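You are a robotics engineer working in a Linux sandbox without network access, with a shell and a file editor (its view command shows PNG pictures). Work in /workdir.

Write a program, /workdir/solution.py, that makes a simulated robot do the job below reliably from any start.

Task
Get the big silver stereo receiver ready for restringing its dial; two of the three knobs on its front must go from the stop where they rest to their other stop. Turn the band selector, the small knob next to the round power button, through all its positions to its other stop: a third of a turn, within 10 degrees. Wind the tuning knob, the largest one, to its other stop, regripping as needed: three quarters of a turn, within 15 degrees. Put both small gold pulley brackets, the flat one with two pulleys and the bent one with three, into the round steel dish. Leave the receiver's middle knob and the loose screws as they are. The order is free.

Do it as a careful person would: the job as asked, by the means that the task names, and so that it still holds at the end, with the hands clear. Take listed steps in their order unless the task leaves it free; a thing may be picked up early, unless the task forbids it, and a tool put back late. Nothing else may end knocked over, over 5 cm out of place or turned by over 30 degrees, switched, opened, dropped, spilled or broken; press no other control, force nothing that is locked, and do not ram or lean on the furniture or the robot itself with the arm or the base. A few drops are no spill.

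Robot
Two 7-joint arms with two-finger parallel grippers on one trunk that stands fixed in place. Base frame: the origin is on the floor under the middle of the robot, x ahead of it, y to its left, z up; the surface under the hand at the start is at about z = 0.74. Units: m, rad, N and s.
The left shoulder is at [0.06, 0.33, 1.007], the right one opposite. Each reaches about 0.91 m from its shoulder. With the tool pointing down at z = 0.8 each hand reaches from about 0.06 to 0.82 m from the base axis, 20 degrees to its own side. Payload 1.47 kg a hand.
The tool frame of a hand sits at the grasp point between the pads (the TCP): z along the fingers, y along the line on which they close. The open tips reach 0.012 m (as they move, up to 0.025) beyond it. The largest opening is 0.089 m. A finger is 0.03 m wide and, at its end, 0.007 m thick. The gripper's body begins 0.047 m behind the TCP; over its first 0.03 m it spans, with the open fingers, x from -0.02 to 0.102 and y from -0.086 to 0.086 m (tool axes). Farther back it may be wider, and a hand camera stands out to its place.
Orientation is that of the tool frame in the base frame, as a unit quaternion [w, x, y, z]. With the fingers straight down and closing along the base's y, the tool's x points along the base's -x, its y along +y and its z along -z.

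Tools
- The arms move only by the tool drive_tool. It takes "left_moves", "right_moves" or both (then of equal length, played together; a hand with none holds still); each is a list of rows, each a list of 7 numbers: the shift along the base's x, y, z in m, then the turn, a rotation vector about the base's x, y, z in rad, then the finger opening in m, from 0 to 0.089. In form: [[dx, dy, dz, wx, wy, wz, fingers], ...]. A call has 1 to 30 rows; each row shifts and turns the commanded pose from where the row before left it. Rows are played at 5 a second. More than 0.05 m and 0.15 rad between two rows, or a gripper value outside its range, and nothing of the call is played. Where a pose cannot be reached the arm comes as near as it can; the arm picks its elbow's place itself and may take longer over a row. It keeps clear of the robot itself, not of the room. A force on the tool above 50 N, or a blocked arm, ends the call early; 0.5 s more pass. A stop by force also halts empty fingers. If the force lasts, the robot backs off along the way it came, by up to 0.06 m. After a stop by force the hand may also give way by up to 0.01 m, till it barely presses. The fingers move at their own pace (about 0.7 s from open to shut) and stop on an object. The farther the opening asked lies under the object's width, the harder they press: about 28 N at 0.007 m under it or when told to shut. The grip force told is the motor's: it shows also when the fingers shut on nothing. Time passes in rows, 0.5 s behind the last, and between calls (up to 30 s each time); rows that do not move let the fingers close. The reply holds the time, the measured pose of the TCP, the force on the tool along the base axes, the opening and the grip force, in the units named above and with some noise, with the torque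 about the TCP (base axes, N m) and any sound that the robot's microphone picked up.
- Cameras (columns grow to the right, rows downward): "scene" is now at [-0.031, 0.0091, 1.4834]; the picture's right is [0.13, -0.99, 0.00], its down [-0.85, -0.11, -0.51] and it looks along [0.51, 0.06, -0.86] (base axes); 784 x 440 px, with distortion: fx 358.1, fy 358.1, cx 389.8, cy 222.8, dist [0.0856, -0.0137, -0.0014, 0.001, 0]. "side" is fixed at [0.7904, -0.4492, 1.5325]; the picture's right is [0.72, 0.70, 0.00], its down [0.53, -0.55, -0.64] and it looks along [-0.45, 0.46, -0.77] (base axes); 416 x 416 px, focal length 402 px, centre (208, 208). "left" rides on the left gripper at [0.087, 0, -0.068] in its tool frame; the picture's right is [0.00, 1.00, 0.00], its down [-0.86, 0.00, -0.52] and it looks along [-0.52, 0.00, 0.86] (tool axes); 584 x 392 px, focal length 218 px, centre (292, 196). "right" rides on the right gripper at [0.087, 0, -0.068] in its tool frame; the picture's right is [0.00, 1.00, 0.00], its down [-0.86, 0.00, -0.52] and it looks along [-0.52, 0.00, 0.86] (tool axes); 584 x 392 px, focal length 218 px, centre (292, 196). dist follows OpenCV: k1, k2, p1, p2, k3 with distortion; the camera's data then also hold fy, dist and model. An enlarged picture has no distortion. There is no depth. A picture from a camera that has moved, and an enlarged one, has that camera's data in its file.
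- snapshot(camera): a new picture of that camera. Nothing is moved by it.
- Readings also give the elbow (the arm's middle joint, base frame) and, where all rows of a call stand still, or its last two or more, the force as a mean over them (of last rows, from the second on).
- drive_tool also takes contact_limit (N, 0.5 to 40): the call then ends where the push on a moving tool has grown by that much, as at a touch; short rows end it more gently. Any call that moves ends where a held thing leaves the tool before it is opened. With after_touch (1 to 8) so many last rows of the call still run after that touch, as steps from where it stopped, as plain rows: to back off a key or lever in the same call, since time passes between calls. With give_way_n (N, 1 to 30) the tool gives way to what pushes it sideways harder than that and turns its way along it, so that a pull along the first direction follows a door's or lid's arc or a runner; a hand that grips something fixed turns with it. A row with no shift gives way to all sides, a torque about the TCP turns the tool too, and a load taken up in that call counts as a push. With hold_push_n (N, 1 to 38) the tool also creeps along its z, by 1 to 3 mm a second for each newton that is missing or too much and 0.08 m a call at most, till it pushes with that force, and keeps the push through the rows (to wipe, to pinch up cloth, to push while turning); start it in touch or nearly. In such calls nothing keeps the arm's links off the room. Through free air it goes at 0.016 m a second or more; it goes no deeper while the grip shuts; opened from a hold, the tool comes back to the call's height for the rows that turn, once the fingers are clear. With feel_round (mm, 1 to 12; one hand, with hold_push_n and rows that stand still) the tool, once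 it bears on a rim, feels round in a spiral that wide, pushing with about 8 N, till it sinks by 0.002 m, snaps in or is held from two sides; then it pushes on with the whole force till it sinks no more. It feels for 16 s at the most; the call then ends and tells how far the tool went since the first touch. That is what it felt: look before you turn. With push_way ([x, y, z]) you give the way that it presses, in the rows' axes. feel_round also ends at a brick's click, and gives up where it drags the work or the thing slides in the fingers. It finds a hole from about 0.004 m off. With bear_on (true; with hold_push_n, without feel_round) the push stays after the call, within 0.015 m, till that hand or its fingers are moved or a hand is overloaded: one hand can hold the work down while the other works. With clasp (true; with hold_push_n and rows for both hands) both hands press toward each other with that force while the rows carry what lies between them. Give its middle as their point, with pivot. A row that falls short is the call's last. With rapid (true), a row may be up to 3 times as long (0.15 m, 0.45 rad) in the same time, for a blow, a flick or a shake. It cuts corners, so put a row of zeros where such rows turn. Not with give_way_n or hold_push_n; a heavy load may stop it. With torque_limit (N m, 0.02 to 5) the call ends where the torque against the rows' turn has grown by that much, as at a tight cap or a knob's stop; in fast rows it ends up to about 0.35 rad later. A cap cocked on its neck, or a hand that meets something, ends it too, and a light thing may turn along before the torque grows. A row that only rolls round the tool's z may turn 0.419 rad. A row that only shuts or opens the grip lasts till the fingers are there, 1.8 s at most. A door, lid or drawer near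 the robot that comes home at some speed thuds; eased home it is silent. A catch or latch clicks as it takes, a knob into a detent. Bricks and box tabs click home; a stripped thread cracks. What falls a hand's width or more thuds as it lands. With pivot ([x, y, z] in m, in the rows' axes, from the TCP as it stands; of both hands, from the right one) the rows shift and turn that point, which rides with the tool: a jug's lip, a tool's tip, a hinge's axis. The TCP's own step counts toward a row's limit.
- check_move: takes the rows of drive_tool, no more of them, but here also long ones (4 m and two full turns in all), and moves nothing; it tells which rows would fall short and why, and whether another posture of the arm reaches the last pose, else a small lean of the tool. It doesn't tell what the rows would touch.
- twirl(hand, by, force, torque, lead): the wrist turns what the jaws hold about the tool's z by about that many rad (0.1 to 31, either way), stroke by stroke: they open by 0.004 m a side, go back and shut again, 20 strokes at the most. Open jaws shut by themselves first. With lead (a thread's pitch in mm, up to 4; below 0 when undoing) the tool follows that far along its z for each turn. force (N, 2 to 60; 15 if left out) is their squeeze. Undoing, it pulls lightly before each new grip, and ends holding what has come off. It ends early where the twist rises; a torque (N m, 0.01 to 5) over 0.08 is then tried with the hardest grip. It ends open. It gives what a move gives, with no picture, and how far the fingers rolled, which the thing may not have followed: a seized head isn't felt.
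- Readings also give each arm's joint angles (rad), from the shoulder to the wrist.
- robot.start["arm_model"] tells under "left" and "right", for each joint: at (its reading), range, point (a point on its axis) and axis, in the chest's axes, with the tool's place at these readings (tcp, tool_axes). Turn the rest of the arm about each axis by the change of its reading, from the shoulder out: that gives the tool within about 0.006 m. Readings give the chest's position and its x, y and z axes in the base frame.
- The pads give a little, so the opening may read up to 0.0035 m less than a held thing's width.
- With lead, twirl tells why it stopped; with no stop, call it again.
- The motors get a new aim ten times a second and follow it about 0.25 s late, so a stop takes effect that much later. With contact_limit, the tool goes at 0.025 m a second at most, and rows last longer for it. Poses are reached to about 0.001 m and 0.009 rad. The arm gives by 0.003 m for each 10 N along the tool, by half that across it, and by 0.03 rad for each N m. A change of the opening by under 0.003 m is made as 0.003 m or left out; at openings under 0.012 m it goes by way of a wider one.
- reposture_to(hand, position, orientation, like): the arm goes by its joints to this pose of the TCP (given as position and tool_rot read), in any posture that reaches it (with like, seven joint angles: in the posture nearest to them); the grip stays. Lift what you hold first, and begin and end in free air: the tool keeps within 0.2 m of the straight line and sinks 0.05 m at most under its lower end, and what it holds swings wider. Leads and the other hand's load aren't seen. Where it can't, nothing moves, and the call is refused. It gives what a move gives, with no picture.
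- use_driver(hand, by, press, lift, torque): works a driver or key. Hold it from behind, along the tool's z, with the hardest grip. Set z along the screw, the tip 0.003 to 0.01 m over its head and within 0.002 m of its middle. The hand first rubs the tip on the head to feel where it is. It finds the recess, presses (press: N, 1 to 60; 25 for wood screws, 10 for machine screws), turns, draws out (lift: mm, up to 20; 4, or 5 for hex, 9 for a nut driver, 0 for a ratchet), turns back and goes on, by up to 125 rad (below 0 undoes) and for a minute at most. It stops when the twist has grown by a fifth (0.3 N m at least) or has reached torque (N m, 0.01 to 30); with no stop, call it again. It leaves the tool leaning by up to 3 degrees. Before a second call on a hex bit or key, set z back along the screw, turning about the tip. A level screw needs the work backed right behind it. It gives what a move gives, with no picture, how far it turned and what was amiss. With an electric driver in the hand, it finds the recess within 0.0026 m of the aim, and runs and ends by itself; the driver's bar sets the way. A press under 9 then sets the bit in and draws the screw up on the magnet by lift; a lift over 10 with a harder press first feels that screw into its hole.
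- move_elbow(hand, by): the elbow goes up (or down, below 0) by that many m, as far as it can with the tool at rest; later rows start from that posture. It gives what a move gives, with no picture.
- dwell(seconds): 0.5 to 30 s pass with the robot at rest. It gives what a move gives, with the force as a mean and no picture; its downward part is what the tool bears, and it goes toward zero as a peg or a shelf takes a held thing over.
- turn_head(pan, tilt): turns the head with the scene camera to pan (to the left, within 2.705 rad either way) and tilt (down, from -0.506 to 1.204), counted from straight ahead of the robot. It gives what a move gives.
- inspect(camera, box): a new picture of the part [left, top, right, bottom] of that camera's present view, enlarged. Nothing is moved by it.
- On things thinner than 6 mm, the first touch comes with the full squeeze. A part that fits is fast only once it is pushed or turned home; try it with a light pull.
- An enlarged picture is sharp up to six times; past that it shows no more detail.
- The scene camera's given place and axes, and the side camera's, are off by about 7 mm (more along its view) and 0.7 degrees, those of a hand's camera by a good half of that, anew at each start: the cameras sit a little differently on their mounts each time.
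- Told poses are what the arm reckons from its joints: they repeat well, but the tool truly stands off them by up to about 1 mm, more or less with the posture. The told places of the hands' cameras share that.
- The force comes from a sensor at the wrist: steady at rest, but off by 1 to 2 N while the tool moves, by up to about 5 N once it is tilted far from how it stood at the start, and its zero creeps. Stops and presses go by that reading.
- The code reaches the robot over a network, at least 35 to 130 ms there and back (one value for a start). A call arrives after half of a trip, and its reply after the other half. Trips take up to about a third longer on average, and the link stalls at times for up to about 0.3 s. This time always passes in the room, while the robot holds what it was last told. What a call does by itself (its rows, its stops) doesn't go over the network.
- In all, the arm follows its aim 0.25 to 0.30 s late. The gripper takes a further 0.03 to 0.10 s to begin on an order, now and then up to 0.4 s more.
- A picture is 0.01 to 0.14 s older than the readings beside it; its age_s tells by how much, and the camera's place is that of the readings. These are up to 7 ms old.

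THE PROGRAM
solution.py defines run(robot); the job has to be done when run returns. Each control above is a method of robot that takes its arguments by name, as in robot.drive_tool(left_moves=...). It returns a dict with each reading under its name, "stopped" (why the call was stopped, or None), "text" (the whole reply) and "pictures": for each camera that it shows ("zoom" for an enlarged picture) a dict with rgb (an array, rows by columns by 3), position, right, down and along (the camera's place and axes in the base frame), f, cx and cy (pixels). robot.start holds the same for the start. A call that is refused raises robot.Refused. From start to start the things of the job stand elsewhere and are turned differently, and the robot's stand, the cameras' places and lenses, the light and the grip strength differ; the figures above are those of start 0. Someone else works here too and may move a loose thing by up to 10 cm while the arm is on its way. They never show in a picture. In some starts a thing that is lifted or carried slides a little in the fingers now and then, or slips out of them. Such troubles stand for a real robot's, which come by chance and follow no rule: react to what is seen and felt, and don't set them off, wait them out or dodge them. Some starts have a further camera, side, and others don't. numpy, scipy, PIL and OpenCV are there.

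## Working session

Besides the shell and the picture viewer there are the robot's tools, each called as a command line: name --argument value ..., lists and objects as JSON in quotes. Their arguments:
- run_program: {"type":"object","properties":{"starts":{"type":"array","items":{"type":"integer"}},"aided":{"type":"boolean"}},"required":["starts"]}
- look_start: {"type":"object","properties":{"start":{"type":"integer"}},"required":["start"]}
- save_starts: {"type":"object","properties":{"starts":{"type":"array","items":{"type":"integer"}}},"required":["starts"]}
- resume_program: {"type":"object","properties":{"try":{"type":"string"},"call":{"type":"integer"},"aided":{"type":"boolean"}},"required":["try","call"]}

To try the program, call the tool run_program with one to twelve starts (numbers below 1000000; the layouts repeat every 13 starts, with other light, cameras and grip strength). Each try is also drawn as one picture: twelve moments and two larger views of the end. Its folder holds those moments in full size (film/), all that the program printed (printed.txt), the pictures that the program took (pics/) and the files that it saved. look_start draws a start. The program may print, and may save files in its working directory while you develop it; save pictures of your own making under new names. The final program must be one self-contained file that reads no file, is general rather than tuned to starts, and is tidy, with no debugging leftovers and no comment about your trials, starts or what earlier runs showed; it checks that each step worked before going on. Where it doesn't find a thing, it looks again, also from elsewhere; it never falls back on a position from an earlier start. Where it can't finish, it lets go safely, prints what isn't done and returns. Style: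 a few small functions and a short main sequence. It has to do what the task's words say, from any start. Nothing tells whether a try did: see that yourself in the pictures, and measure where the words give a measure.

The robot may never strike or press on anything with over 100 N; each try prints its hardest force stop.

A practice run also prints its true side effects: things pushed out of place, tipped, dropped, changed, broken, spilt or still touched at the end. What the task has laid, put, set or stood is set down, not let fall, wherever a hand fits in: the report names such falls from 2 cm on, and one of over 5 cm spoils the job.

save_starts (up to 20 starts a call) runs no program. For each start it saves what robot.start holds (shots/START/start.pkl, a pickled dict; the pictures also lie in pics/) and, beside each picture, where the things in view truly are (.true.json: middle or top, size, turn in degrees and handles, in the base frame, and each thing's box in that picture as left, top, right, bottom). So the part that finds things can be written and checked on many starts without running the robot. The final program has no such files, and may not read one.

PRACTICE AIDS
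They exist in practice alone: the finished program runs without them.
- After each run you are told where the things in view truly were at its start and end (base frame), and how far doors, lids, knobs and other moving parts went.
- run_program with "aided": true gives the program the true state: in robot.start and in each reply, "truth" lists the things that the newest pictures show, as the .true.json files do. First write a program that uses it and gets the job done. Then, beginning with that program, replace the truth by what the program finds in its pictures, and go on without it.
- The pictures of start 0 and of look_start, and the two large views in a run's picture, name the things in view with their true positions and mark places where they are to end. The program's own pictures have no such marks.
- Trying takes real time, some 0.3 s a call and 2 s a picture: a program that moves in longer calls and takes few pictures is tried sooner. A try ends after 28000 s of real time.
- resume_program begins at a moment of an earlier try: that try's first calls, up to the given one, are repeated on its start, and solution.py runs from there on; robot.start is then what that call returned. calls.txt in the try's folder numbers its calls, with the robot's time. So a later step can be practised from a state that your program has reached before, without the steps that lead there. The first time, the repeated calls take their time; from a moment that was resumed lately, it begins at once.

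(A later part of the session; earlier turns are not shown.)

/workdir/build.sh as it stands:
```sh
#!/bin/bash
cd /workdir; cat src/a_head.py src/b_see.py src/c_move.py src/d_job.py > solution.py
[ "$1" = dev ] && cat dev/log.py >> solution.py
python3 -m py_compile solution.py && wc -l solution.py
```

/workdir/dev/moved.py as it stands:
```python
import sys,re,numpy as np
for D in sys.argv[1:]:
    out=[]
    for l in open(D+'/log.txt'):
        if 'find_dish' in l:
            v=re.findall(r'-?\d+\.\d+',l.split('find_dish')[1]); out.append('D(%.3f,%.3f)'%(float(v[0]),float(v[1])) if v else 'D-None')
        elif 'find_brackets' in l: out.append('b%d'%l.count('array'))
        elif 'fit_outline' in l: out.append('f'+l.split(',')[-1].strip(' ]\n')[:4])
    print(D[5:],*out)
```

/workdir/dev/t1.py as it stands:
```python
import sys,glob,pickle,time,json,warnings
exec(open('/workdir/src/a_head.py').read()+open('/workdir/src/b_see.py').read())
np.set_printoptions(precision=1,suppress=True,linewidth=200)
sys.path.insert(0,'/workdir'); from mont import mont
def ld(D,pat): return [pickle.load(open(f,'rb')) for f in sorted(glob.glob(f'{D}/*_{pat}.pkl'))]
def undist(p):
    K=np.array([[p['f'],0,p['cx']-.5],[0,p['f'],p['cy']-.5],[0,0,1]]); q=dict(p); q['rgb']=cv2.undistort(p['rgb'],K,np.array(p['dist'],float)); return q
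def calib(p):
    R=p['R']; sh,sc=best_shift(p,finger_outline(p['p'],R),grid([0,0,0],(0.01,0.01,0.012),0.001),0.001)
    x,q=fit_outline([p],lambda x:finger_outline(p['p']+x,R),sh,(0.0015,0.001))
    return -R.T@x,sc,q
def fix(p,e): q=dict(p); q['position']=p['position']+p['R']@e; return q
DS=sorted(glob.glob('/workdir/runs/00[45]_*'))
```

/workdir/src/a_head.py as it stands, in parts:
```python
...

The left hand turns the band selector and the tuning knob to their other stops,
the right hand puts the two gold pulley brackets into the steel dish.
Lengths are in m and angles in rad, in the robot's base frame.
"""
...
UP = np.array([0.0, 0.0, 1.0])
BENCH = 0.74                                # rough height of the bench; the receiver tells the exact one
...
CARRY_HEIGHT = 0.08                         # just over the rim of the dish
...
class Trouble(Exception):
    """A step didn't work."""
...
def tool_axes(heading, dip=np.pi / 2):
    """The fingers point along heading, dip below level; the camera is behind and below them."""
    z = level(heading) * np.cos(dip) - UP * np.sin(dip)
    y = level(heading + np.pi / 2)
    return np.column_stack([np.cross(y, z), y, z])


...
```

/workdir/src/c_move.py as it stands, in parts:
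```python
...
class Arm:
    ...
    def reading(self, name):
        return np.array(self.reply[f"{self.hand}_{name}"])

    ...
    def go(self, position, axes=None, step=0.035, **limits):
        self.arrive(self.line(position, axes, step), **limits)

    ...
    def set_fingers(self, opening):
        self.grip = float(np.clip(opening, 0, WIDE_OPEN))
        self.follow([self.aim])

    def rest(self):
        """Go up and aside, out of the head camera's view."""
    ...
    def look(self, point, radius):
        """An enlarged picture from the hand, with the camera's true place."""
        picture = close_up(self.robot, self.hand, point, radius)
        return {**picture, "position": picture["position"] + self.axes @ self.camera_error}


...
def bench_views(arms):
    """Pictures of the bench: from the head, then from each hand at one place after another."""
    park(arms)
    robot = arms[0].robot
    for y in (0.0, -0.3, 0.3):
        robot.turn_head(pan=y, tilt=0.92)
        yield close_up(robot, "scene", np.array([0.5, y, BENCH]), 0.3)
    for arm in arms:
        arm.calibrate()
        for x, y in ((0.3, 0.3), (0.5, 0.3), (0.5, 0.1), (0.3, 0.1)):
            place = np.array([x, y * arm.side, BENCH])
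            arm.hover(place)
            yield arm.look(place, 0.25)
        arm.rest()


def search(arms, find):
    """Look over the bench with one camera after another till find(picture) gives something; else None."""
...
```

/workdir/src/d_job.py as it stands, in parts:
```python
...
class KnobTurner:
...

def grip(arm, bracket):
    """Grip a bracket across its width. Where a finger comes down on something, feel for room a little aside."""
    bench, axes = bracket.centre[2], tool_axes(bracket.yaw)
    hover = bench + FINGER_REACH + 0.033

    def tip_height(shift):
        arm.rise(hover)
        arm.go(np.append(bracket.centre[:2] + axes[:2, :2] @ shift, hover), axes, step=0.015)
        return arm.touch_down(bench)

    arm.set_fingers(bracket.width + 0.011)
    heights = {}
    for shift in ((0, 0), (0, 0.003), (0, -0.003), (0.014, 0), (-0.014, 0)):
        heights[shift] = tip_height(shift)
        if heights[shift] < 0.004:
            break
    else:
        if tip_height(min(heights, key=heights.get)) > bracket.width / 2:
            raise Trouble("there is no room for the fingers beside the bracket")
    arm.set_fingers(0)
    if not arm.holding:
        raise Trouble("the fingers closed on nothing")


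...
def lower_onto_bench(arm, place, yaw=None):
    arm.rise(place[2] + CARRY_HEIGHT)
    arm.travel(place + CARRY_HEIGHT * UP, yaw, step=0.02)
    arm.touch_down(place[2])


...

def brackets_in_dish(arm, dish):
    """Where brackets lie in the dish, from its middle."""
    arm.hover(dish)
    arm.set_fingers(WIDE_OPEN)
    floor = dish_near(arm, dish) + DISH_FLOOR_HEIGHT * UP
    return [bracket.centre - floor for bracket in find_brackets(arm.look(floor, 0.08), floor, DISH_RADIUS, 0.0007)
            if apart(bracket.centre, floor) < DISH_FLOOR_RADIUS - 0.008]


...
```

run_program --starts '[209,210,214,215,217,219]' --aided true

```text
start 209: the program ran to its end; ended at 220 s after 172 calls; force stops 0; side effects: none; picture: runs/013_start209/film.png
truly, at the start (base frame, m): receiver band knob middle [0.638, 0.196, 0.79], turned to 0.0 degrees (shut 0.0, open 120.0); receiver tuning knob middle [0.703, 0.033, 0.804], turned to 0.0 degrees (shut 0.0, open 270.0); three pulley bracket middle [0.586, -0.321, 0.753], turned 76.0 degrees; steel parts dish middle [0.292, -0.005, 0.761], turned 94.0 degrees; two pulley bracket middle [0.509, -0.004, 0.746], turned 103.0 degrees; parts scale middle [0.4, 0.55, 0.749], turned -90.0 degrees; parts scale tare button middle [0.314, 0.495, 0.759], slid to -0.0 (shut 0.0, open 0.002); snapped dial cord middle [0.547, -0.196, 0.751]; dial pointer carriage middle [0.538, -0.071, 0.747], turned -86.0 degrees; snapped dial cord middle [0.6, -0.198, 0.748]; dial cord pulley middle [0.488, 0.0, 0.749], turned to -0.0 degrees (shut 0.0, open 360.0); dial cord pulley middle [0.521, -0.013, 0.749], turned to -0.0 degrees (shut 0.0, open 360.0); dial cord pulley middle [0.593, -0.326, 0.756], turned to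 -0.0 degrees (shut 0.0, open 360.0); stereo receiver plug middle [0.68, 0.7, 0.788], turned -90.0 degrees; stereo receiver cord middle [0.67, 0.576, 0.753]; sorting tray middle [0.528, -0.485, 0.75], turned -90.0 degrees
truly, at the end (base frame, m): receiver band knob middle [0.638, 0.196, 0.79], turned to 0.0 degrees (shut 0.0, open 120.0); receiver tuning knob middle [0.703, 0.033, 0.804], turned to 0.0 degrees (shut 0.0, open 270.0); three pulley bracket middle [0.277, -0.024, 0.766], turned 150.0 degrees; steel parts dish middle [0.292, -0.005, 0.761], turned 94.0 degrees; two pulley bracket middle [0.307, 0.015, 0.76], turned -157.0 degrees; parts scale tare button middle [0.314, 0.495, 0.759], slid to -0.0 (shut 0.0, open 0.002); parts scale middle [0.4, 0.55, 0.749], turned -90.0 degrees; sorting tray middle [0.528, -0.485, 0.75], turned -90.0 degrees; receiver power button middle [0.602, 0.305, 0.79], slid to -0.0 (shut 0.0, open 0.002); cross screwdriver middle [0.505, 0.21, 0.755], turned -82.0 degrees
truly, parts that move: receiver band knob turns from 0 (shut) to 120 (open) degrees: 0 at the start, 0 to 0 on the way, 0 at the end; receiver tuning knob turns from 0 (shut) to 270 (open) degrees: 0 at the start, 0 to 0 on the way, 0 at the end; parts scale tare button slides from 0 (shut) to 2 (open) mm: -0 at the start, -0 to -0 on the way, -0 at the end; dial cord pulley turns from 0 (shut) to 360 (open) degrees: -0 at the start, -0 to -0 on the way, -0 at the end; dial cord pulley turns from 0 (shut) to 360 (open) degrees: -0 at the start, -0 to -0 on the way, -0 at the end; dial cord pulley turns from 0 (shut) to 360 (open) degrees: -0 at the start, -0 to -0 on the way, -0 at the end; receiver power button slides from 0 (shut) to 2 (open) mm: -0 at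 the start, -0 to -0 on the way, -0 at the end; dial cord pulley turns from 0 (shut) to 360 (open) degrees: -0 at the start, -0 to -0 on the way, -0 at the end
mode ('drop', [0.0, None, 0.4, None])
Trying again: the bracket slipped out
Trying again: the bracket slipped out
Done.

start 210: the program ran to its end; ended at 152 s after 138 calls; force stops 0; side effects: two pulley bracket was let fall 4 cm into its place; picture: runs/013_start210/film.png
truly, at the start (base frame, m): receiver band knob middle [0.638, 0.296, 0.79], turned to 0.0 degrees (shut 0.0, open 120.0); receiver tuning knob middle [0.703, 0.133, 0.804], turned to 0.0 degrees (shut 0.0, open 270.0); three pulley bracket middle [0.565, -0.208, 0.753], turned 1.0 degrees; steel parts dish middle [0.364, 0.122, 0.761], turned -70.0 degrees; two pulley bracket middle [0.664, -0.09, 0.746], turned 0.0 degrees; snapped dial cord middle [0.547, -0.096, 0.751]; dial cord pulley middle [0.562, -0.217, 0.756], turned to -0.0 degrees (shut 0.0, open 360.0); cross screwdriver middle [0.505, 0.31, 0.755], turned -82.0 degrees; receiver volume knob middle [0.668, 0.221, 0.79], turned to 0.0 degrees (shut 0.0, open 270.0); dial pointer carriage middle [0.538, 0.029, 0.747], turned -86.0 degrees; dial cord pulley middle [0.653, -0.099, 0.749], turned to -0.0 degrees (shut 0.0, open 360.0); receiver power button middle [0.602, 0.405, 0.79], slid to -0.0 (shut 0.0, open 0.002); pliers middle [0.572, 0.353, 0.748], turned 105.0 degrees; dial cord pulley middle [0.673, -0.07, 0.749], turned to -0.0 degrees (shut 0.0, open 360.0); bagged pot washer middle [0.672, -0.222, 0.741], turned -90.0 degrees; sorting tray middle [0.528, -0.385, 0.75], turned -90.0 degrees
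truly, at the end (base frame, m): receiver band knob middle [0.638, 0.296, 0.79], turned to 0.0 degrees (shut 0.0, open 120.0); receiver tuning knob middle [0.703, 0.133, 0.804], turned to 0.0 degrees (shut 0.0, open 270.0); three pulley bracket middle [0.341, 0.125, 0.767], turned -72.0 degrees; steel parts dish middle [0.364, 0.122, 0.761], turned -70.0 degrees; two pulley bracket middle [0.39, 0.122, 0.76], turned 111.0 degrees; parts scale tare button middle [0.314, 0.595, 0.759], slid to -0.0 (shut 0.0, open 0.002); parts scale middle [0.4, 0.65, 0.749], turned -90.0 degrees; sorting tray middle [0.528, -0.385, 0.75], turned -90.0 degrees; cross screwdriver middle [0.505, 0.31, 0.755], turned -82.0 degrees; receiver power button middle [0.602, 0.405, 0.79], slid to -0.0 (shut 0.0, open 0.002); pulled tuning knob middle [0.53, -0.65, 0.749], turned -90.0 degrees; pulled tone knob middle [0.515, -0.705, 0.749], turned -10.0 degrees; dial cord pulley middle [0.336, 0.146, 0.758], turned to 4.2 degrees (shut 0.0, open 360.0); pliers middle [0.572, 0.353, 0.748], turned 105.0 degrees; dial cord pulley middle [0.333, 0.125, 0.77], turned to 2.3 degrees (shut 0.0, open 360.0); dial cord pulley middle [0.402, 0.141, 0.761], turned to 20.9 degrees (shut 0.0, open 360.0)
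truly, parts that move: receiver band knob turns from 0 (shut) to 120 (open) degrees: 0 at the start, 0 to 0 on the way, 0 at the end; receiver tuning knob turns from 0 (shut) to 270 (open) degrees: 0 at the start, 0 to 0 on the way, 0 at the end; dial cord pulley turns from 0 (shut) to 360 (open) degrees: -0 at the start, -0 to -0 on the way, -0 at the end; receiver volume knob turns from 0 (shut) to 270 (open) degrees: 0 at the start, 0 to 0 on the way, 0 at the end; dial cord pulley turns from 0 (shut) to 360 (open) degrees: -0 at the start, -0 to -0 on the way, -0 at the end; receiver power button slides from 0 (shut) to 2 (open) mm: -0 at the start, -0 to -0 on the way, -0 at the end; dial cord pulley turns from 0 (shut) to 360 (open) degrees: -0 at the start, -0 to -0 on the way, -0 at the end; parts scale tare button slides from 0 (shut) to 2 (open) mm: -0 at the start, -0 to -0 on the way, -0 at the end
mode ('drop', ['rim', None, 'rim', None])
Trying again: the bracket slipped out
Done.

start 214: the program ran to its end; ended at 133 s after 95 calls; force stops 0; side effects: none; picture: runs/013_start214/film.png
truly, at the start (base frame, m): receiver band knob middle [0.688, 0.246, 0.79], turned to 0.0 degrees (shut 0.0, open 120.0); receiver tuning knob middle [0.753, 0.083, 0.804], turned to 0.0 degrees (shut 0.0, open 270.0); three pulley bracket middle [0.541, -0.218, 0.753], turned -166.0 degrees; steel parts dish middle [0.352, 0.246, 0.761], turned 64.0 degrees; two pulley bracket middle [0.571, 0.037, 0.746], turned -136.0 degrees; dial cord pulley middle [0.542, -0.209, 0.756], turned to -0.0 degrees (shut 0.0, open 360.0); cross screwdriver middle [0.555, 0.26, 0.755], turned -82.0 degrees; snapped dial cord middle [0.597, -0.146,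 0.751]; dial pointer carriage middle [0.588, -0.021, 0.747], turned -86.0 degrees; receiver power button middle [0.652, 0.355, 0.79], slid to -0.0 (shut 0.0, open 0.002); pliers middle [0.622, 0.303, 0.748], turned 105.0 degrees; parts scale tare button middle [0.364, 0.545, 0.759], slid to -0.0 (shut 0.0, open 0.002); receiver volume knob middle [0.718, 0.171, 0.79], turned to 0.0 degrees (shut 0.0, open 270.0)
truly, at the end (base frame, m): receiver band knob middle [0.688, 0.246, 0.79], turned to 0.0 degrees (shut 0.0, open 120.0); receiver tuning knob middle [0.753, 0.083, 0.804], turned to 0.0 degrees (shut 0.0, open 270.0); three pulley bracket middle [0.373, 0.234, 0.767], turned -111.0 degrees; steel parts dish middle [0.352, 0.246, 0.761], turned 64.0 degrees; two pulley bracket middle [0.332, 0.264, 0.764], turned -19.0 degrees; parts scale tare button middle [0.364, 0.545, 0.759], slid to -0.0 (shut 0.0, open 0.002); dial cord pulley middle [0.35, 0.277, 0.764], turned to -6.0 degrees (shut 0.0, open 360.0); dial cord pulley middle [0.317, 0.262, 0.761], turned to -447.0 degrees (shut 0.0, open 360.0); parts scale middle [0.45, 0.6, 0.749], turned -90.0 degrees; dial cord pulley middle [0.367, 0.24, 0.77], turned to 14.7 degrees (shut 0.0, open 360.0); dial cord pulley middle [0.383, 0.254, 0.758], turned to 2.9 degrees (shut 0.0, open 360.0); dial cord pulley middle [0.377, 0.239, 0.761], turned to 0.0 degrees (shut 0.0, open 360.0); sorting tray middle [0.578, -0.435, 0.75], turned -90.0 degrees; cross screwdriver middle [0.555, 0.26, 0.755], turned -82.0 degrees
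truly, parts that move: receiver band knob turns from 0 (shut) to 120 (open) degrees: 0 at the start, 0 to 0 on the way, 0 at the end; receiver tuning knob turns from 0 (shut) to 270 (open) degrees: 0 at the start, 0 to 0 on the way, 0 at the end; dial cord pulley turns from 0 (shut) to 360 (open) degrees: -0 at the start, -6.6 to -0 on the way, -0 at the end; receiver power button slides from 0 (shut) to 2 (open) mm: -0 at the start, -0 to -0 on the way, -0 at the end; parts scale tare button slides from 0 (shut) to 2 (open) mm: -0 at the start, -0 to -0 on the way, -0 at the end; receiver volume knob turns from 0 (shut) to 270 (open) degrees: 0 at the start, 0 to 0 on the way, 0 at the end; dial cord pulley turns from 0 (shut) to 360 (open) degrees: -0 at the start, -0 to -0 on the way, -0 at the end; dial cord pulley turns from 0 (shut) to 360 (open) degrees: -0 at the start, -0 to -0 on the way, -0 at the end
mode ('shift', [(0.07, -0.07), (-0.07, 0.07)], [(0.07, 0.07), (-0.07, -0.07)])
Done.

start 215: the program ran to its end; ended at 81 s after 86 calls; force stops 0; side effects: none; picture: runs/013_start215/film.png
truly, at the start (base frame, m): receiver band knob middle [0.688, 0.196, 0.79], turned to 0.0 degrees (shut 0.0, open 120.0); receiver tuning knob middle [0.753, 0.033, 0.804], turned to 0.0 degrees (shut 0.0, open 270.0); three pulley bracket middle [0.614, -0.315, 0.753], turned 121.0 degrees; steel parts dish middle [0.341, -0.055, 0.761], turned -60.0 degrees; two pulley bracket middle [0.584, 0.048, 0.746], turned -162.0 degrees; snapped dial cord middle [0.597, -0.196, 0.751]; dial pointer carriage middle [0.588, -0.071, 0.747], turned -86.0 degrees; dial cord pulley middle [0.623, -0.313, 0.756], turned to -0.0 degrees (shut 0.0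, open 360.0); parts scale tare button middle [0.364, 0.495, 0.759], slid to -0.0 (shut 0.0, open 0.002); parts scale middle [0.45, 0.55, 0.749], turned -90.0 degrees; sorting tray middle [0.578, -0.485, 0.75], turned -90.0 degrees
truly, at the end (base frame, m): receiver band knob middle [0.688, 0.196, 0.79], turned to 0.0 degrees (shut 0.0, open 120.0); receiver tuning knob middle [0.753, 0.033, 0.804], turned to 0.0 degrees (shut 0.0, open 270.0); three pulley bracket middle [0.614, -0.315, 0.753], turned 121.0 degrees; steel parts dish middle [0.341, -0.055, 0.761], turned -60.0 degrees; two pulley bracket middle [0.584, 0.048, 0.746], turned -162.0 degrees; parts scale tare button middle [0.364, 0.495, 0.759], slid to -0.0 (shut 0.0, open 0.002); parts scale middle [0.45, 0.55, 0.749], turned -90.0 degrees; sorting tray middle [0.578, -0.485, 0.75], turned -90.0 degrees
truly, parts that move: receiver band knob turns from 0 (shut) to 120 (open) degrees: 0 at the start, 0 to 0 on the way, 0 at the end; receiver tuning knob turns from 0 (shut) to 270 (open) degrees: 0 at the start, 0 to 0 on the way, 0 at the end; dial cord pulley turns from 0 (shut) to 360 (open) degrees: -0 at the start, -0 to -0 on the way, -0 at the end; parts scale tare button slides from 0 (shut) to 2 (open) mm: -0 at the start, -0 to -0 on the way, -0 at the end; receiver power button slides from 0 (shut) to 2 (open) mm: -0 at the start, -0 to -0 on the way, -0 at the end; dial cord pulley turns from 0 (shut) to 360 (open) degrees: -0 at the start, -0 to -0 on the way, -0 at the end; dial cord pulley turns from 0 (shut) to 360 (open) degrees: -0 at the start, -0 to -0 on the way, -0 at the end; receiver volume knob turns from 0 (shut) to 270 (open) degrees: 0 at the start, 0 to 0 on the way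, 0 at the end
mode ('blind',)
Couldn't put the brackets into the dish: the receiver wasn't found
Couldn't put the brackets into the dish: the receiver wasn't found
Not done: put the brackets into the dish

start 217: the program ran to its end; ended at 273 s after 359 calls; force stops 0; side effects: none; picture: runs/013_start217/film.png
truly, at the start (base frame, m): receiver band knob middle [0.638, 0.246, 0.79], turned to 0.0 degrees (shut 0.0, open 120.0); receiver tuning knob middle [0.703, 0.083, 0.804], turned to 0.0 degrees (shut 0.0, open 270.0); three pulley bracket middle [0.495, -0.262, 0.753], turned -178.0 degrees; steel parts dish middle [0.353, -0.103, 0.761], turned -137.0 degrees; two pulley bracket middle [0.504, 0.035, 0.746], turned -61.0 degrees; dial cord pulley middle [0.498, -0.254, 0.756], turned to -0.0 degrees (shut 0.0, open 360.0); snapped dial cord middle [0.547, -0.146, 0.751]; parts scale tare button middle [0.314, 0.545, 0.759], slid to -0.0 (shut 0.0, open 0.002); parts scale middle [0.4, 0.6, 0.749], turned -90.0 degrees; dial pointer carriage middle [0.538, -0.021, 0.747], turned -86.0 degrees; dial cord pulley middle [0.491, 0.041, 0.749], turned to -0.0 degrees (shut 0.0, open 360.0); dial cord pulley middle [0.527, 0.037, 0.749], turned to -0.0 degrees (shut 0.0, open 360.0); sorting tray middle [0.528, -0.435, 0.75], turned -90.0 degrees; zip bag middle [0.714, -0.292, 0.742], its own corners [[0.637, -0.372, 0.744], [0.798, -0.364, 0.745], [0.79, -0.214, 0.743], [0.63, -0.223, 0.745]], 100% lying open
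truly, at the end (base frame, m): receiver band knob middle [0.638, 0.246, 0.79], turned to 0.0 degrees (shut 0.0, open 120.0); receiver tuning knob middle [0.703, 0.083, 0.804], turned to 0.0 degrees (shut 0.0, open 270.0); three pulley bracket middle [0.495, -0.262, 0.753], turned -178.0 degrees; steel parts dish middle [0.353, -0.103, 0.761], turned -137.0 degrees; two pulley bracket middle [0.504, 0.035, 0.746], turned -61.0 degrees; parts scale tare button middle [0.314, 0.545, 0.759], slid to -0.0 (shut 0.0, open 0.002); parts scale middle [0.4, 0.6, 0.749], turned -90.0 degrees; sorting tray middle [0.528, -0.435, 0.75], turned -90.0 degrees; cross screwdriver middle [0.505, 0.26, 0.755], turned -82.0 degrees; dial cord pulley middle [0.498, -0.254, 0.756], turned to -0.0 degrees (shut 0.0, open 360.0); receiver power button middle [0.602, 0.355, 0.79], slid to -0.0 (shut 0.0, open 0.002); dial cord pulley middle [0.517, -0.263, 0.744], turned to 0.0 degrees (shut 0.0, open 360.0); pulled tuning knob middle [0.53, -0.7, 0.749], turned -90.0 degrees; pliers middle [0.572, 0.303, 0.748], turned 105.0 degrees
truly, parts that move: receiver band knob turns from 0 (shut) to 120 (open) degrees: 0 at the start, 0 to 0 on the way, 0 at the end; receiver tuning knob turns from 0 (shut) to 270 (open) degrees: 0 at the start, 0 to 0 on the way, 0 at the end; dial cord pulley turns from 0 (shut) to 360 (open) degrees: -0 at the start, -0 to -0 on the way, -0 at the end; parts scale tare button slides from 0 (shut) to 2 (open) mm: -0 at the start, -0 to -0 on the way, -0 at the end; dial cord pulley turns from 0 (shut) to 360 (open) degrees: -0 at the start, -0 to -0 on the way, -0 at the end; dial cord pulley turns from 0 (shut) to 360 (open) degrees: -0 at the start, -0 to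 -0 on the way, -0 at the end; receiver power button slides from 0 (shut) to 2 (open) mm: -0 at the start, -0 to -0 on the way, -0 at the end; dial cord pulley turns from 0 (shut) to 360 (open) degrees: -0 at the start, -0 to -0 on the way, -0 at the end
mode ('reach', 0.49)
Trying again: the bracket isn't there any more
Trying again: the bracket isn't there any more
Trying again: the bracket isn't there any more
Trying again: the bracket isn't there any more
Trying again: the bracket isn't there any more
Trying again: the bracket isn't there any more
Trying again: the bracket isn't there any more
Trying again: the bracket isn't there any more
Couldn't put the brackets into the dish: they couldn't be moved
Trying again: the bracket isn't there any more
Trying again: the bracket isn't there any more
Trying again: the bracket isn't there any more
Trying again: the bracket isn't there any more
Trying again: the bracket isn't there any more
Trying again: the bracket isn't there any more
Trying again: the bracket isn't there any more
Trying again: the bracket isn't there any more
Couldn't put the brackets into the dish: they couldn't be moved
Not done: put the brackets into the dish

start 219: the program ran to its end; ended at 190 s after 169 calls; force stops 0; side effects: two pulley bracket was let fall 4 cm into its place; picture: runs/013_start219/film.png
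truly, at the start (base frame, m): receiver band knob middle [0.638, 0.246, 0.79], turned to 0.0 degrees (shut 0.0, open 120.0); receiver tuning knob middle [0.703, 0.083, 0.804], turned to 0.0 degrees (shut 0.0, open 270.0); three pulley bracket middle [0.527, -0.244, 0.753], turned 112.0 degrees; steel parts dish middle [0.358, 0.003, 0.761], turned -162.0 degrees; two pulley bracket middle [0.497, 0.035, 0.746], turned 37.0 degrees; snapped dial cord middle [0.547, -0.146, 0.751]; dial pointer carriage middle [0.538, -0.021, 0.747], turned -86.0 degrees; dial cord pulley middle [0.493, 0.021, 0.749], turned to -0.0 degrees (shut 0.0, open 360.0); dial cord pulley middle [0.536, -0.244, 0.756], turned to -0.0 degrees (shut 0.0, open 360.0); snapped dial cord middle [0.6, -0.148, 0.748]; dial cord pulley middle [0.492, 0.057, 0.749], turned to -0.0 degrees (shut 0.0, open 360.0); dial cord pulley middle [0.528, -0.25, 0.747], turned to -0.0 degrees (shut 0.0, open 360.0); dial cord pulley middle [0.534, -0.265, 0.744], turned to 0.0 degrees (shut 0.0, open 360.0); cross screwdriver middle [0.505, 0.26, 0.755], turned -82.0 degrees; receiver power button middle [0.602, 0.355, 0.79], slid to -0.0 (shut 0.0, open 0.002); pliers middle [0.572, 0.303, 0.748], turned 105.0 degrees
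truly, at the end (base frame, m): receiver band knob middle [0.638, 0.246, 0.79], turned to 0.0 degrees (shut 0.0, open 120.0); receiver tuning knob middle [0.703, 0.083, 0.804], turned to 0.0 degrees (shut 0.0, open 270.0); three pulley bracket middle [0.336, -0.007, 0.766], turned 121.0 degrees; steel parts dish middle [0.358, 0.003, 0.761], turned -162.0 degrees; two pulley bracket middle [0.38, 0.016, 0.76], turned 105.0 degrees; parts scale tare button middle [0.314, 0.545, 0.759], slid to -0.0 (shut 0.0, open 0.002); parts scale middle [0.4, 0.6, 0.749], turned -90.0 degrees; sorting tray middle [0.528, -0.435, 0.75], turned -90.0 degrees; cross screwdriver middle [0.505, 0.26, 0.755], turned -82.0 degrees; receiver power button middle [0.602, 0.355, 0.79], slid to -0.0 (shut 0.0, open 0.002); pulled tuning knob middle [0.53, -0.7, 0.749], turned -90.0 degrees; pliers middle [0.572, 0.303, 0.748], turned 105.0 degrees
truly, parts that move: receiver band knob turns from 0 (shut) to 120 (open) degrees: 0 at the start, 0 to 0 on the way, 0 at the end; receiver tuning knob turns from 0 (shut) to 270 (open) degrees: 0 at the start, 0 to 0 on the way, 0 at the end; dial cord pulley turns from 0 (shut) to 360 (open) degrees: -0 at the start, -0 to -0 on the way, -0 at the end; dial cord pulley turns from 0 (shut) to 360 (open) degrees: -0 at the start, -0 to -0 on the way, -0 at the end; dial cord pulley turns from 0 (shut) to 360 (open) degrees: -0 at the start, -0 to -0 on the way, -0 at the end; dial cord pulley turns from 0 (shut) to 360 (open) degrees: -0 at the start, -0 to -0 on the way, -0 at the end; dial cord pulley turns from 0 (shut) to 360 (open) degrees: 0 at the start, 0 to 0 on the way, 0 at the end; receiver power button slides from 0 (shut) to 2 (open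) mm: -0 at the start, -0 to -0 on the way, -0 at the end
mode ('drop', ['in', 0.3, None])
Trying again: the bracket slipped out
Trying again: the bracket slipped out
Done.
```

```bash
cd /workdir; ls runs; cat > dev/t13.py <<'E'
exec(open('/workdir/dev/t1.py').read())
for D in sorted(glob.glob('/workdir/runs/00[345]_*')):
    seen={}
    for f in sorted(glob.glob(D+'/*.pkl')):
        p=pickle.load(open(f,'rb'))
        for t in (p.get('truth') or []):
            if t['name'] in('steel parts dish','two pulley bracket','three pulley bracket'):
                c=tuple(np.round(t['centre'][:2],2).tolist())
                if c not in [x[0] for x in seen.setdefault(t['name'],[])]: seen[t['name']].append((c,f.split('/')[-1][:-4]))
    print(D[14:],{k[:5]:v for k,v in seen.items() if len(v)>1 and k[0]=='s'}, {k[:5]:v[:3] for k,v in seen.items() if len(v)>1 and k[0]!='s'})
E
python3 dev/t13.py
```

```text
002_start0
003_start0
004_start3
004_start7
005_start10
005_start14
005_start17
005_start22
005_start6
006_start0
006_start2
007_start0
008_start0
009_start0
009_start14
009_start2
009_start4
010_start3
010_start5
010_start6
010_start7
010_start8
010_start9
011_start101
011_start102
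011_start103
011_start104
011_start105
011_start106
012_start201
012_start202
012_start203
012_start204
012_start205
012_start206
012_start207
012_start208
013_start209
013_start210
013_start214
013_start215
013_start217
013_start219
003_start0 {} {}
004_start3 {} {}
004_start7 {} {}
005_start10 {} {}
005_start14 {'steel': [((0.29, -0.0), '01_fingL'), ((0.33, 0.0), '16_dish'), ((0.34, 0.01), '17_scened'), ((0.36, 0.01), '18_dishoff')]} {}
005_start17 {} {}
005_start22 {} {}
005_start6 {} {}
```

```bash
cd /workdir; python3 dev/moved.py runs/009*; cat dev/e3.py; grep -n "" runs/005_start14/calls.txt | sed -n 28,75p | cut -c1-170
```

```text
009_start0 f1.0 f1.0 f1.0 f1.0 D(0.328,-0.129) b2 b1 b1 D(0.325,-0.137) D(0.325,-0.137) D(0.325,-0.137) b1 D(0.328,-0.129) b2 f1.0 b1 b1 b1 D(0.323,-0.138) D(0.323,-0.138) D(0.325,-0.137) b2
009_start14 f1.0 f1.0 f1.0 f0.94 D(0.278,-0.009) b3 f0.97 b1 b1 D(0.291,-0.006) D(0.288,-0.006) D(0.293,-0.004) b1 D(0.278,-0.009) b2 b1 b1 D(0.293,-0.006) D(0.291,-0.007) D(0.293,-0.006) b3
009_start2 f0.95 f1.0 f1.0 f0.92 D(0.368,0.124) b3 f1.0 b2 b1 D(0.365,0.124) D(0.363,0.121) b1 D(0.368,0.124) b2 b1 b1 D(0.365,0.124) D(0.363,0.121) b2
009_start4 f1.0 f1.0 f1.0 f1.0 D(0.343,0.273) b2 b1 b1 D(0.341,0.276) D(0.343,0.275) b1 D(0.343,0.273) b1 f1.0 b1 b1 D(0.341,0.275) D(0.341,0.276) b2
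def run(robot):
    L=Arm(robot,'left'); A=Arm(robot,'right')
    def quat(R): x,y,z,w=Rot.from_matrix(R).as_quat(); return [float(v) for v in(w,x,y,z)]
    def post(arm,p,R,like):
        arm.r=robot.reposture_to(hand=arm.hand,position=list(map(float,p)),orientation=quat(R),like=like)
    post(L,[0.28,0.48,1.02],under(1.2,np.pi/2),[-0.6,-0.5,0,2.3,0,1.35,-2.55])
    post(A,[0.28,-0.48,1.02],under(-1.2,np.pi/2),[-0.6,-0.5,0,2.3,0,1.35,-2.55])
    L.r=A.r=robot.turn_head(pan=0.0,tilt=0.92)
    pic=A.snap('scene','scene')
    T={t['name']:t for t in robot.start['truth']}; T.update({t['name']:t for t in pic['truth']})
    uv=project(pic,[[0.78,0.0,0.74],[0.28,0,0.74]]); h=uv[1,1]-uv[0,1]; 
    A.zoom('sceneL',[390-h*1.6,uv[0,1],392+h*0.18,uv[1,1]],'scene'); A.zoom('sceneR',[390-h*0.3,uv[0,1],392+h*1.48,uv[1,1]],'scene')
    L.zoom('fingL',[170,170,414,334]); A.zoom('fingR',[170,170,414,334])
    hd=np.radians(22); a=np.array([np.cos(hd),np.sin(hd),0]); r=np.array([a[1],-a[0],0])
    O=np.array(T['receiver band knob']['pivot']); W=O+0.058*r+0.065*UP
    cam=np.array([0.0865,0,-0.0672]); al=np.array([-0.517,0,0.856])
    L.go([0.30,0.2,0.93],under(0.1,np.pi/2+0.4)); L.zoom('fingC',[170,170,414,334])
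    L.go([0.42,0.28,1.03],under(hd,1.2))
    for k,(dist,dh,dip,roll) in enumerate([(0.26,0,60,0),(0.18,0.4,60,0),(0.18,-0.3,60,0),(0.2,0,60,0.6),(0.2,0,60,-0.6),(0.2,0,85,0)]):
        R=under(hd+dh,np.radians(dip)); R=rot(R@al*roll)@R
        look=rot(R[:,1]*0.1)@R@al
        L.go(W-dist*look-R@cam,R); L.drive([[0,0,0,0,0,0,L.grip]])
        u,v=project(L.snap('w') if k==0 else robot.snapshot(camera='left')['pictures']['left'],W); s=218*0.1/dist
        L.zoom(f'win{k}',[u-s,v-s*0.8,u+s,v+s*0.8])
    L.zoom('fingL',[170,170,414,334])
    R0=under(hd,np.radians(64))
    for name,D in(('band',0.030,),('tuning',0.047)):
        O=np.array(T[f'receiver {name} knob']['pivot'])
        p0=O-0.007*a-0.002*UP-R0@[-0.015,0,0.024]
        L.go(p0-0.02*a+0.06*UP,R0,D+0.016)
        L.go(p0-0.02*a)
        pic=L.snap(name+'pre'); u,v=project(pic,O-0.02*a); L.zoom(name+'prez',[u-75,v-50,u+75,v+50])
        L.go(p0-0.02*a+0.06*UP)
    L.go([0.42,0.28,1.03],under(hd,1.2)); L.go([0.28,0.48,1.02],under(1.2,np.pi/2))
    A.go([0.42,-0.1,1.0],under(-0.2,np.pi/2)); A.snap('survey'); A.zoom('fingR',[170,170,414,334])
    for name,dy in (('three pulley bracket',0),('two pulley bracket',90)):
        c=np.array(T[name]['centre']); 
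        A.go([c[0],c[1],0.92],under(-0.5,np.pi/2),0.089); A.snap(name[:3]+'hi'); A.zoom(name[:3]+'hiz',[172,60,412,221])
        yaw=np.radians(T[name]['yaw']+dy); yaw=(yaw+1.6+np.pi/2)%np.pi-1.6-np.pi/2
        A.go([c[0],c[1],0.92],under(yaw,np.pi/2),0.045)
        A.go([c[0],c[1],0.83])
        pic=A.snap(name[:3]); u,v=project(pic,c); A.zoom(name[:3]+'z',[u-75,v-50,u+75,v+50])
        A.go([c[0],c[1],0.92]); A.go(None,under(-0.5,np.pi/2))
    c=np.array(T['steel parts dish']['centre'])
    A.go([c[0],c[1],0.92],under(-0.8,np.pi/2),0.02); A.snap('dishhi')
    A.go([c[0],c[1],0.82]); A.snap('dish'); A.snap('scened','scene')
    A.go([c[0]+0.07,c[1]+0.07,0.82]); A.snap('dishoff')
    A.go([c[0]-0.07,c[1]+0.07,0.82]); A.snap('dishoff')
    A.go([c[0],c[1],0.95])
    pickle.dump(T,open('truth.pk','wb'))
28:28 26.2 s drive_tool
29:29 27.0 s drive_tool
30:30 27.1 s snapshot
31:31 27.1 s inspect
32:32 29.1 s drive_tool
33:33 29.9 s drive_tool
34:34 29.9 s snapshot
35:35 30.0 s inspect
36:36 30.0 s inspect
37:37 31.4 s drive_tool
38:38 32.4 s drive_tool
39:39 32.5 s snapshot
40:40 32.5 s inspect
41:41 33.7 s drive_tool
42:42 36.1 s drive_tool
43:43 37.9 s drive_tool
44:44 38.0 s snapshot
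45:45 38.0 s inspect
46:46 39.0 s drive_tool
47:47 41.8 s drive_tool
48:48 43.9 s drive_tool
49:49 47.6 s drive_tool
50:50 47.7 s snapshot
51:51 47.7 s inspect
52:52 50.7 s drive_tool
53:53 50.8 s snapshot
54:54 50.8 s inspect
55:55 54.3 s drive_tool
56:56 55.5 s drive_tool
57:57 55.5 s snapshot
58:58 55.6 s inspect
59:59 56.8 s drive_tool
60:60 59.4 s drive_tool
61:61 61.8 s drive_tool
62:62 61.8 s snapshot
63:63 61.9 s inspect
64:64 66.1 s drive_tool
65:65 67.3 s drive_tool
66:66 67.3 s snapshot
67:67 67.4 s inspect
68:68 68.6 s drive_tool
69:69 72.8 s drive_tool
70:70 74.7 s drive_tool
71:71 74.8 s snapshot
72:72 76.0 s drive_tool
73:73 76.0 s snapshot
74:74 76.1 s snapshot
75:75 77.3 s drive_tool
```

```bash
cd /workdir; python3 - <<'E'
p='src/a_head.py'; s=open(p).read()
s=s.replace("""The left hand turns the band selector and the tuning knob to their other stops,
the right hand puts the two gold pulley brackets into the steel dish.
""","""The left hand turns the band selector and the tuning knob to their other stops. Then each
gold pulley bracket is put into the steel dish by the hand that reaches both best.
""")
open(p,'w').write(s)
p='src/c_move.py'; s=open(p).read()
s=s.replace("""            yield arm.look(place, 0.25)
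        arm.rest()
""","""            yield arm.look(place, 0.25)
        arm.go(np.array([0.45, 0.15 * arm.side, BENCH + 0.28]), tool_axes(0, np.radians(60)))
        yield arm.look(np.array([0.65, 0.15 * arm.side, BENCH]), 0.3)
        arm.rest()
""")
s=s.replace('''from each hand at one place after another."""''','''from each hand, looking down at four places and then ahead."""''')
open(p,'w').write(s)
p='src/d_job.py'; s=open(p).read()
s=s.replace('''def grip(arm, bracket):
    """Grip a bracket across its width. Where a finger comes down on something, feel for room a little aside."""''','''def straddle(arm, bracket):
    """Lower the fingers on both sides of a bracket. Where one comes down on something, feel for room close by."""''')
s=s.replace('''        if heights[shift] < 0.004:
            break
    else:
        if tip_height(min(heights, key=heights.get)) > bracket.width / 2:
            raise Trouble("there is no room for the fingers beside the bracket")
    arm.set_fingers(0)
    if not arm.holding:
        raise Trouble("the fingers closed on nothing")
''','''        if heights[shift] < 0.004:
            return
    if tip_height(min(heights, key=heights.get)) > bracket.width / 2:
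        raise Trouble("there is no room for the fingers beside the bracket")
''')
old=s[s.index("    grip(arm, bracket)\n"):s.index("def brackets_in_dish")]
new='''    straddle(arm, bracket)
    home = np.append(arm.aim[0][:2], bracket.centre[2])
    try:
        for action in (partial(arm.set_fingers, 0), partial(arm.go, home + CARRY_HEIGHT * UP, step=0.01), lower):
            action()
            if not arm.holding:
                raise Trouble("the bracket isn't in the fingers")
    except Trouble:
        arm.set_fingers(0)
        if arm.holding:
            lower_onto_bench(arm, home, bracket.yaw)
        raise
    finally:
        arm.set_fingers(arm.reading("opening") + 0.012)


'''
s=s.replace(old,new)
open(p,'w').write(s)
E
./build.sh dev; cat dev/hook.py >> solution.py; cat >> solution.py <<'E'
_MODES = {6:('reach',0.62), 7:('blind',), 9:('drop',[0.05,0.2,None,0.0,0.1,None]), 0:('drop',[0.0,0.0,None,0.0,None]), 2:('drop',[0.3,None,0.45,None]), 12:('blind',)}
E
python3 -m py_compile solution.py; python3 -c "print([(n,n%13) for n in (227,228,230,234,236,233)])"
```

```text
790 solution.py
[(227, 6), (228, 7), (230, 9), (234, 0), (236, 2), (233, 12)]
```

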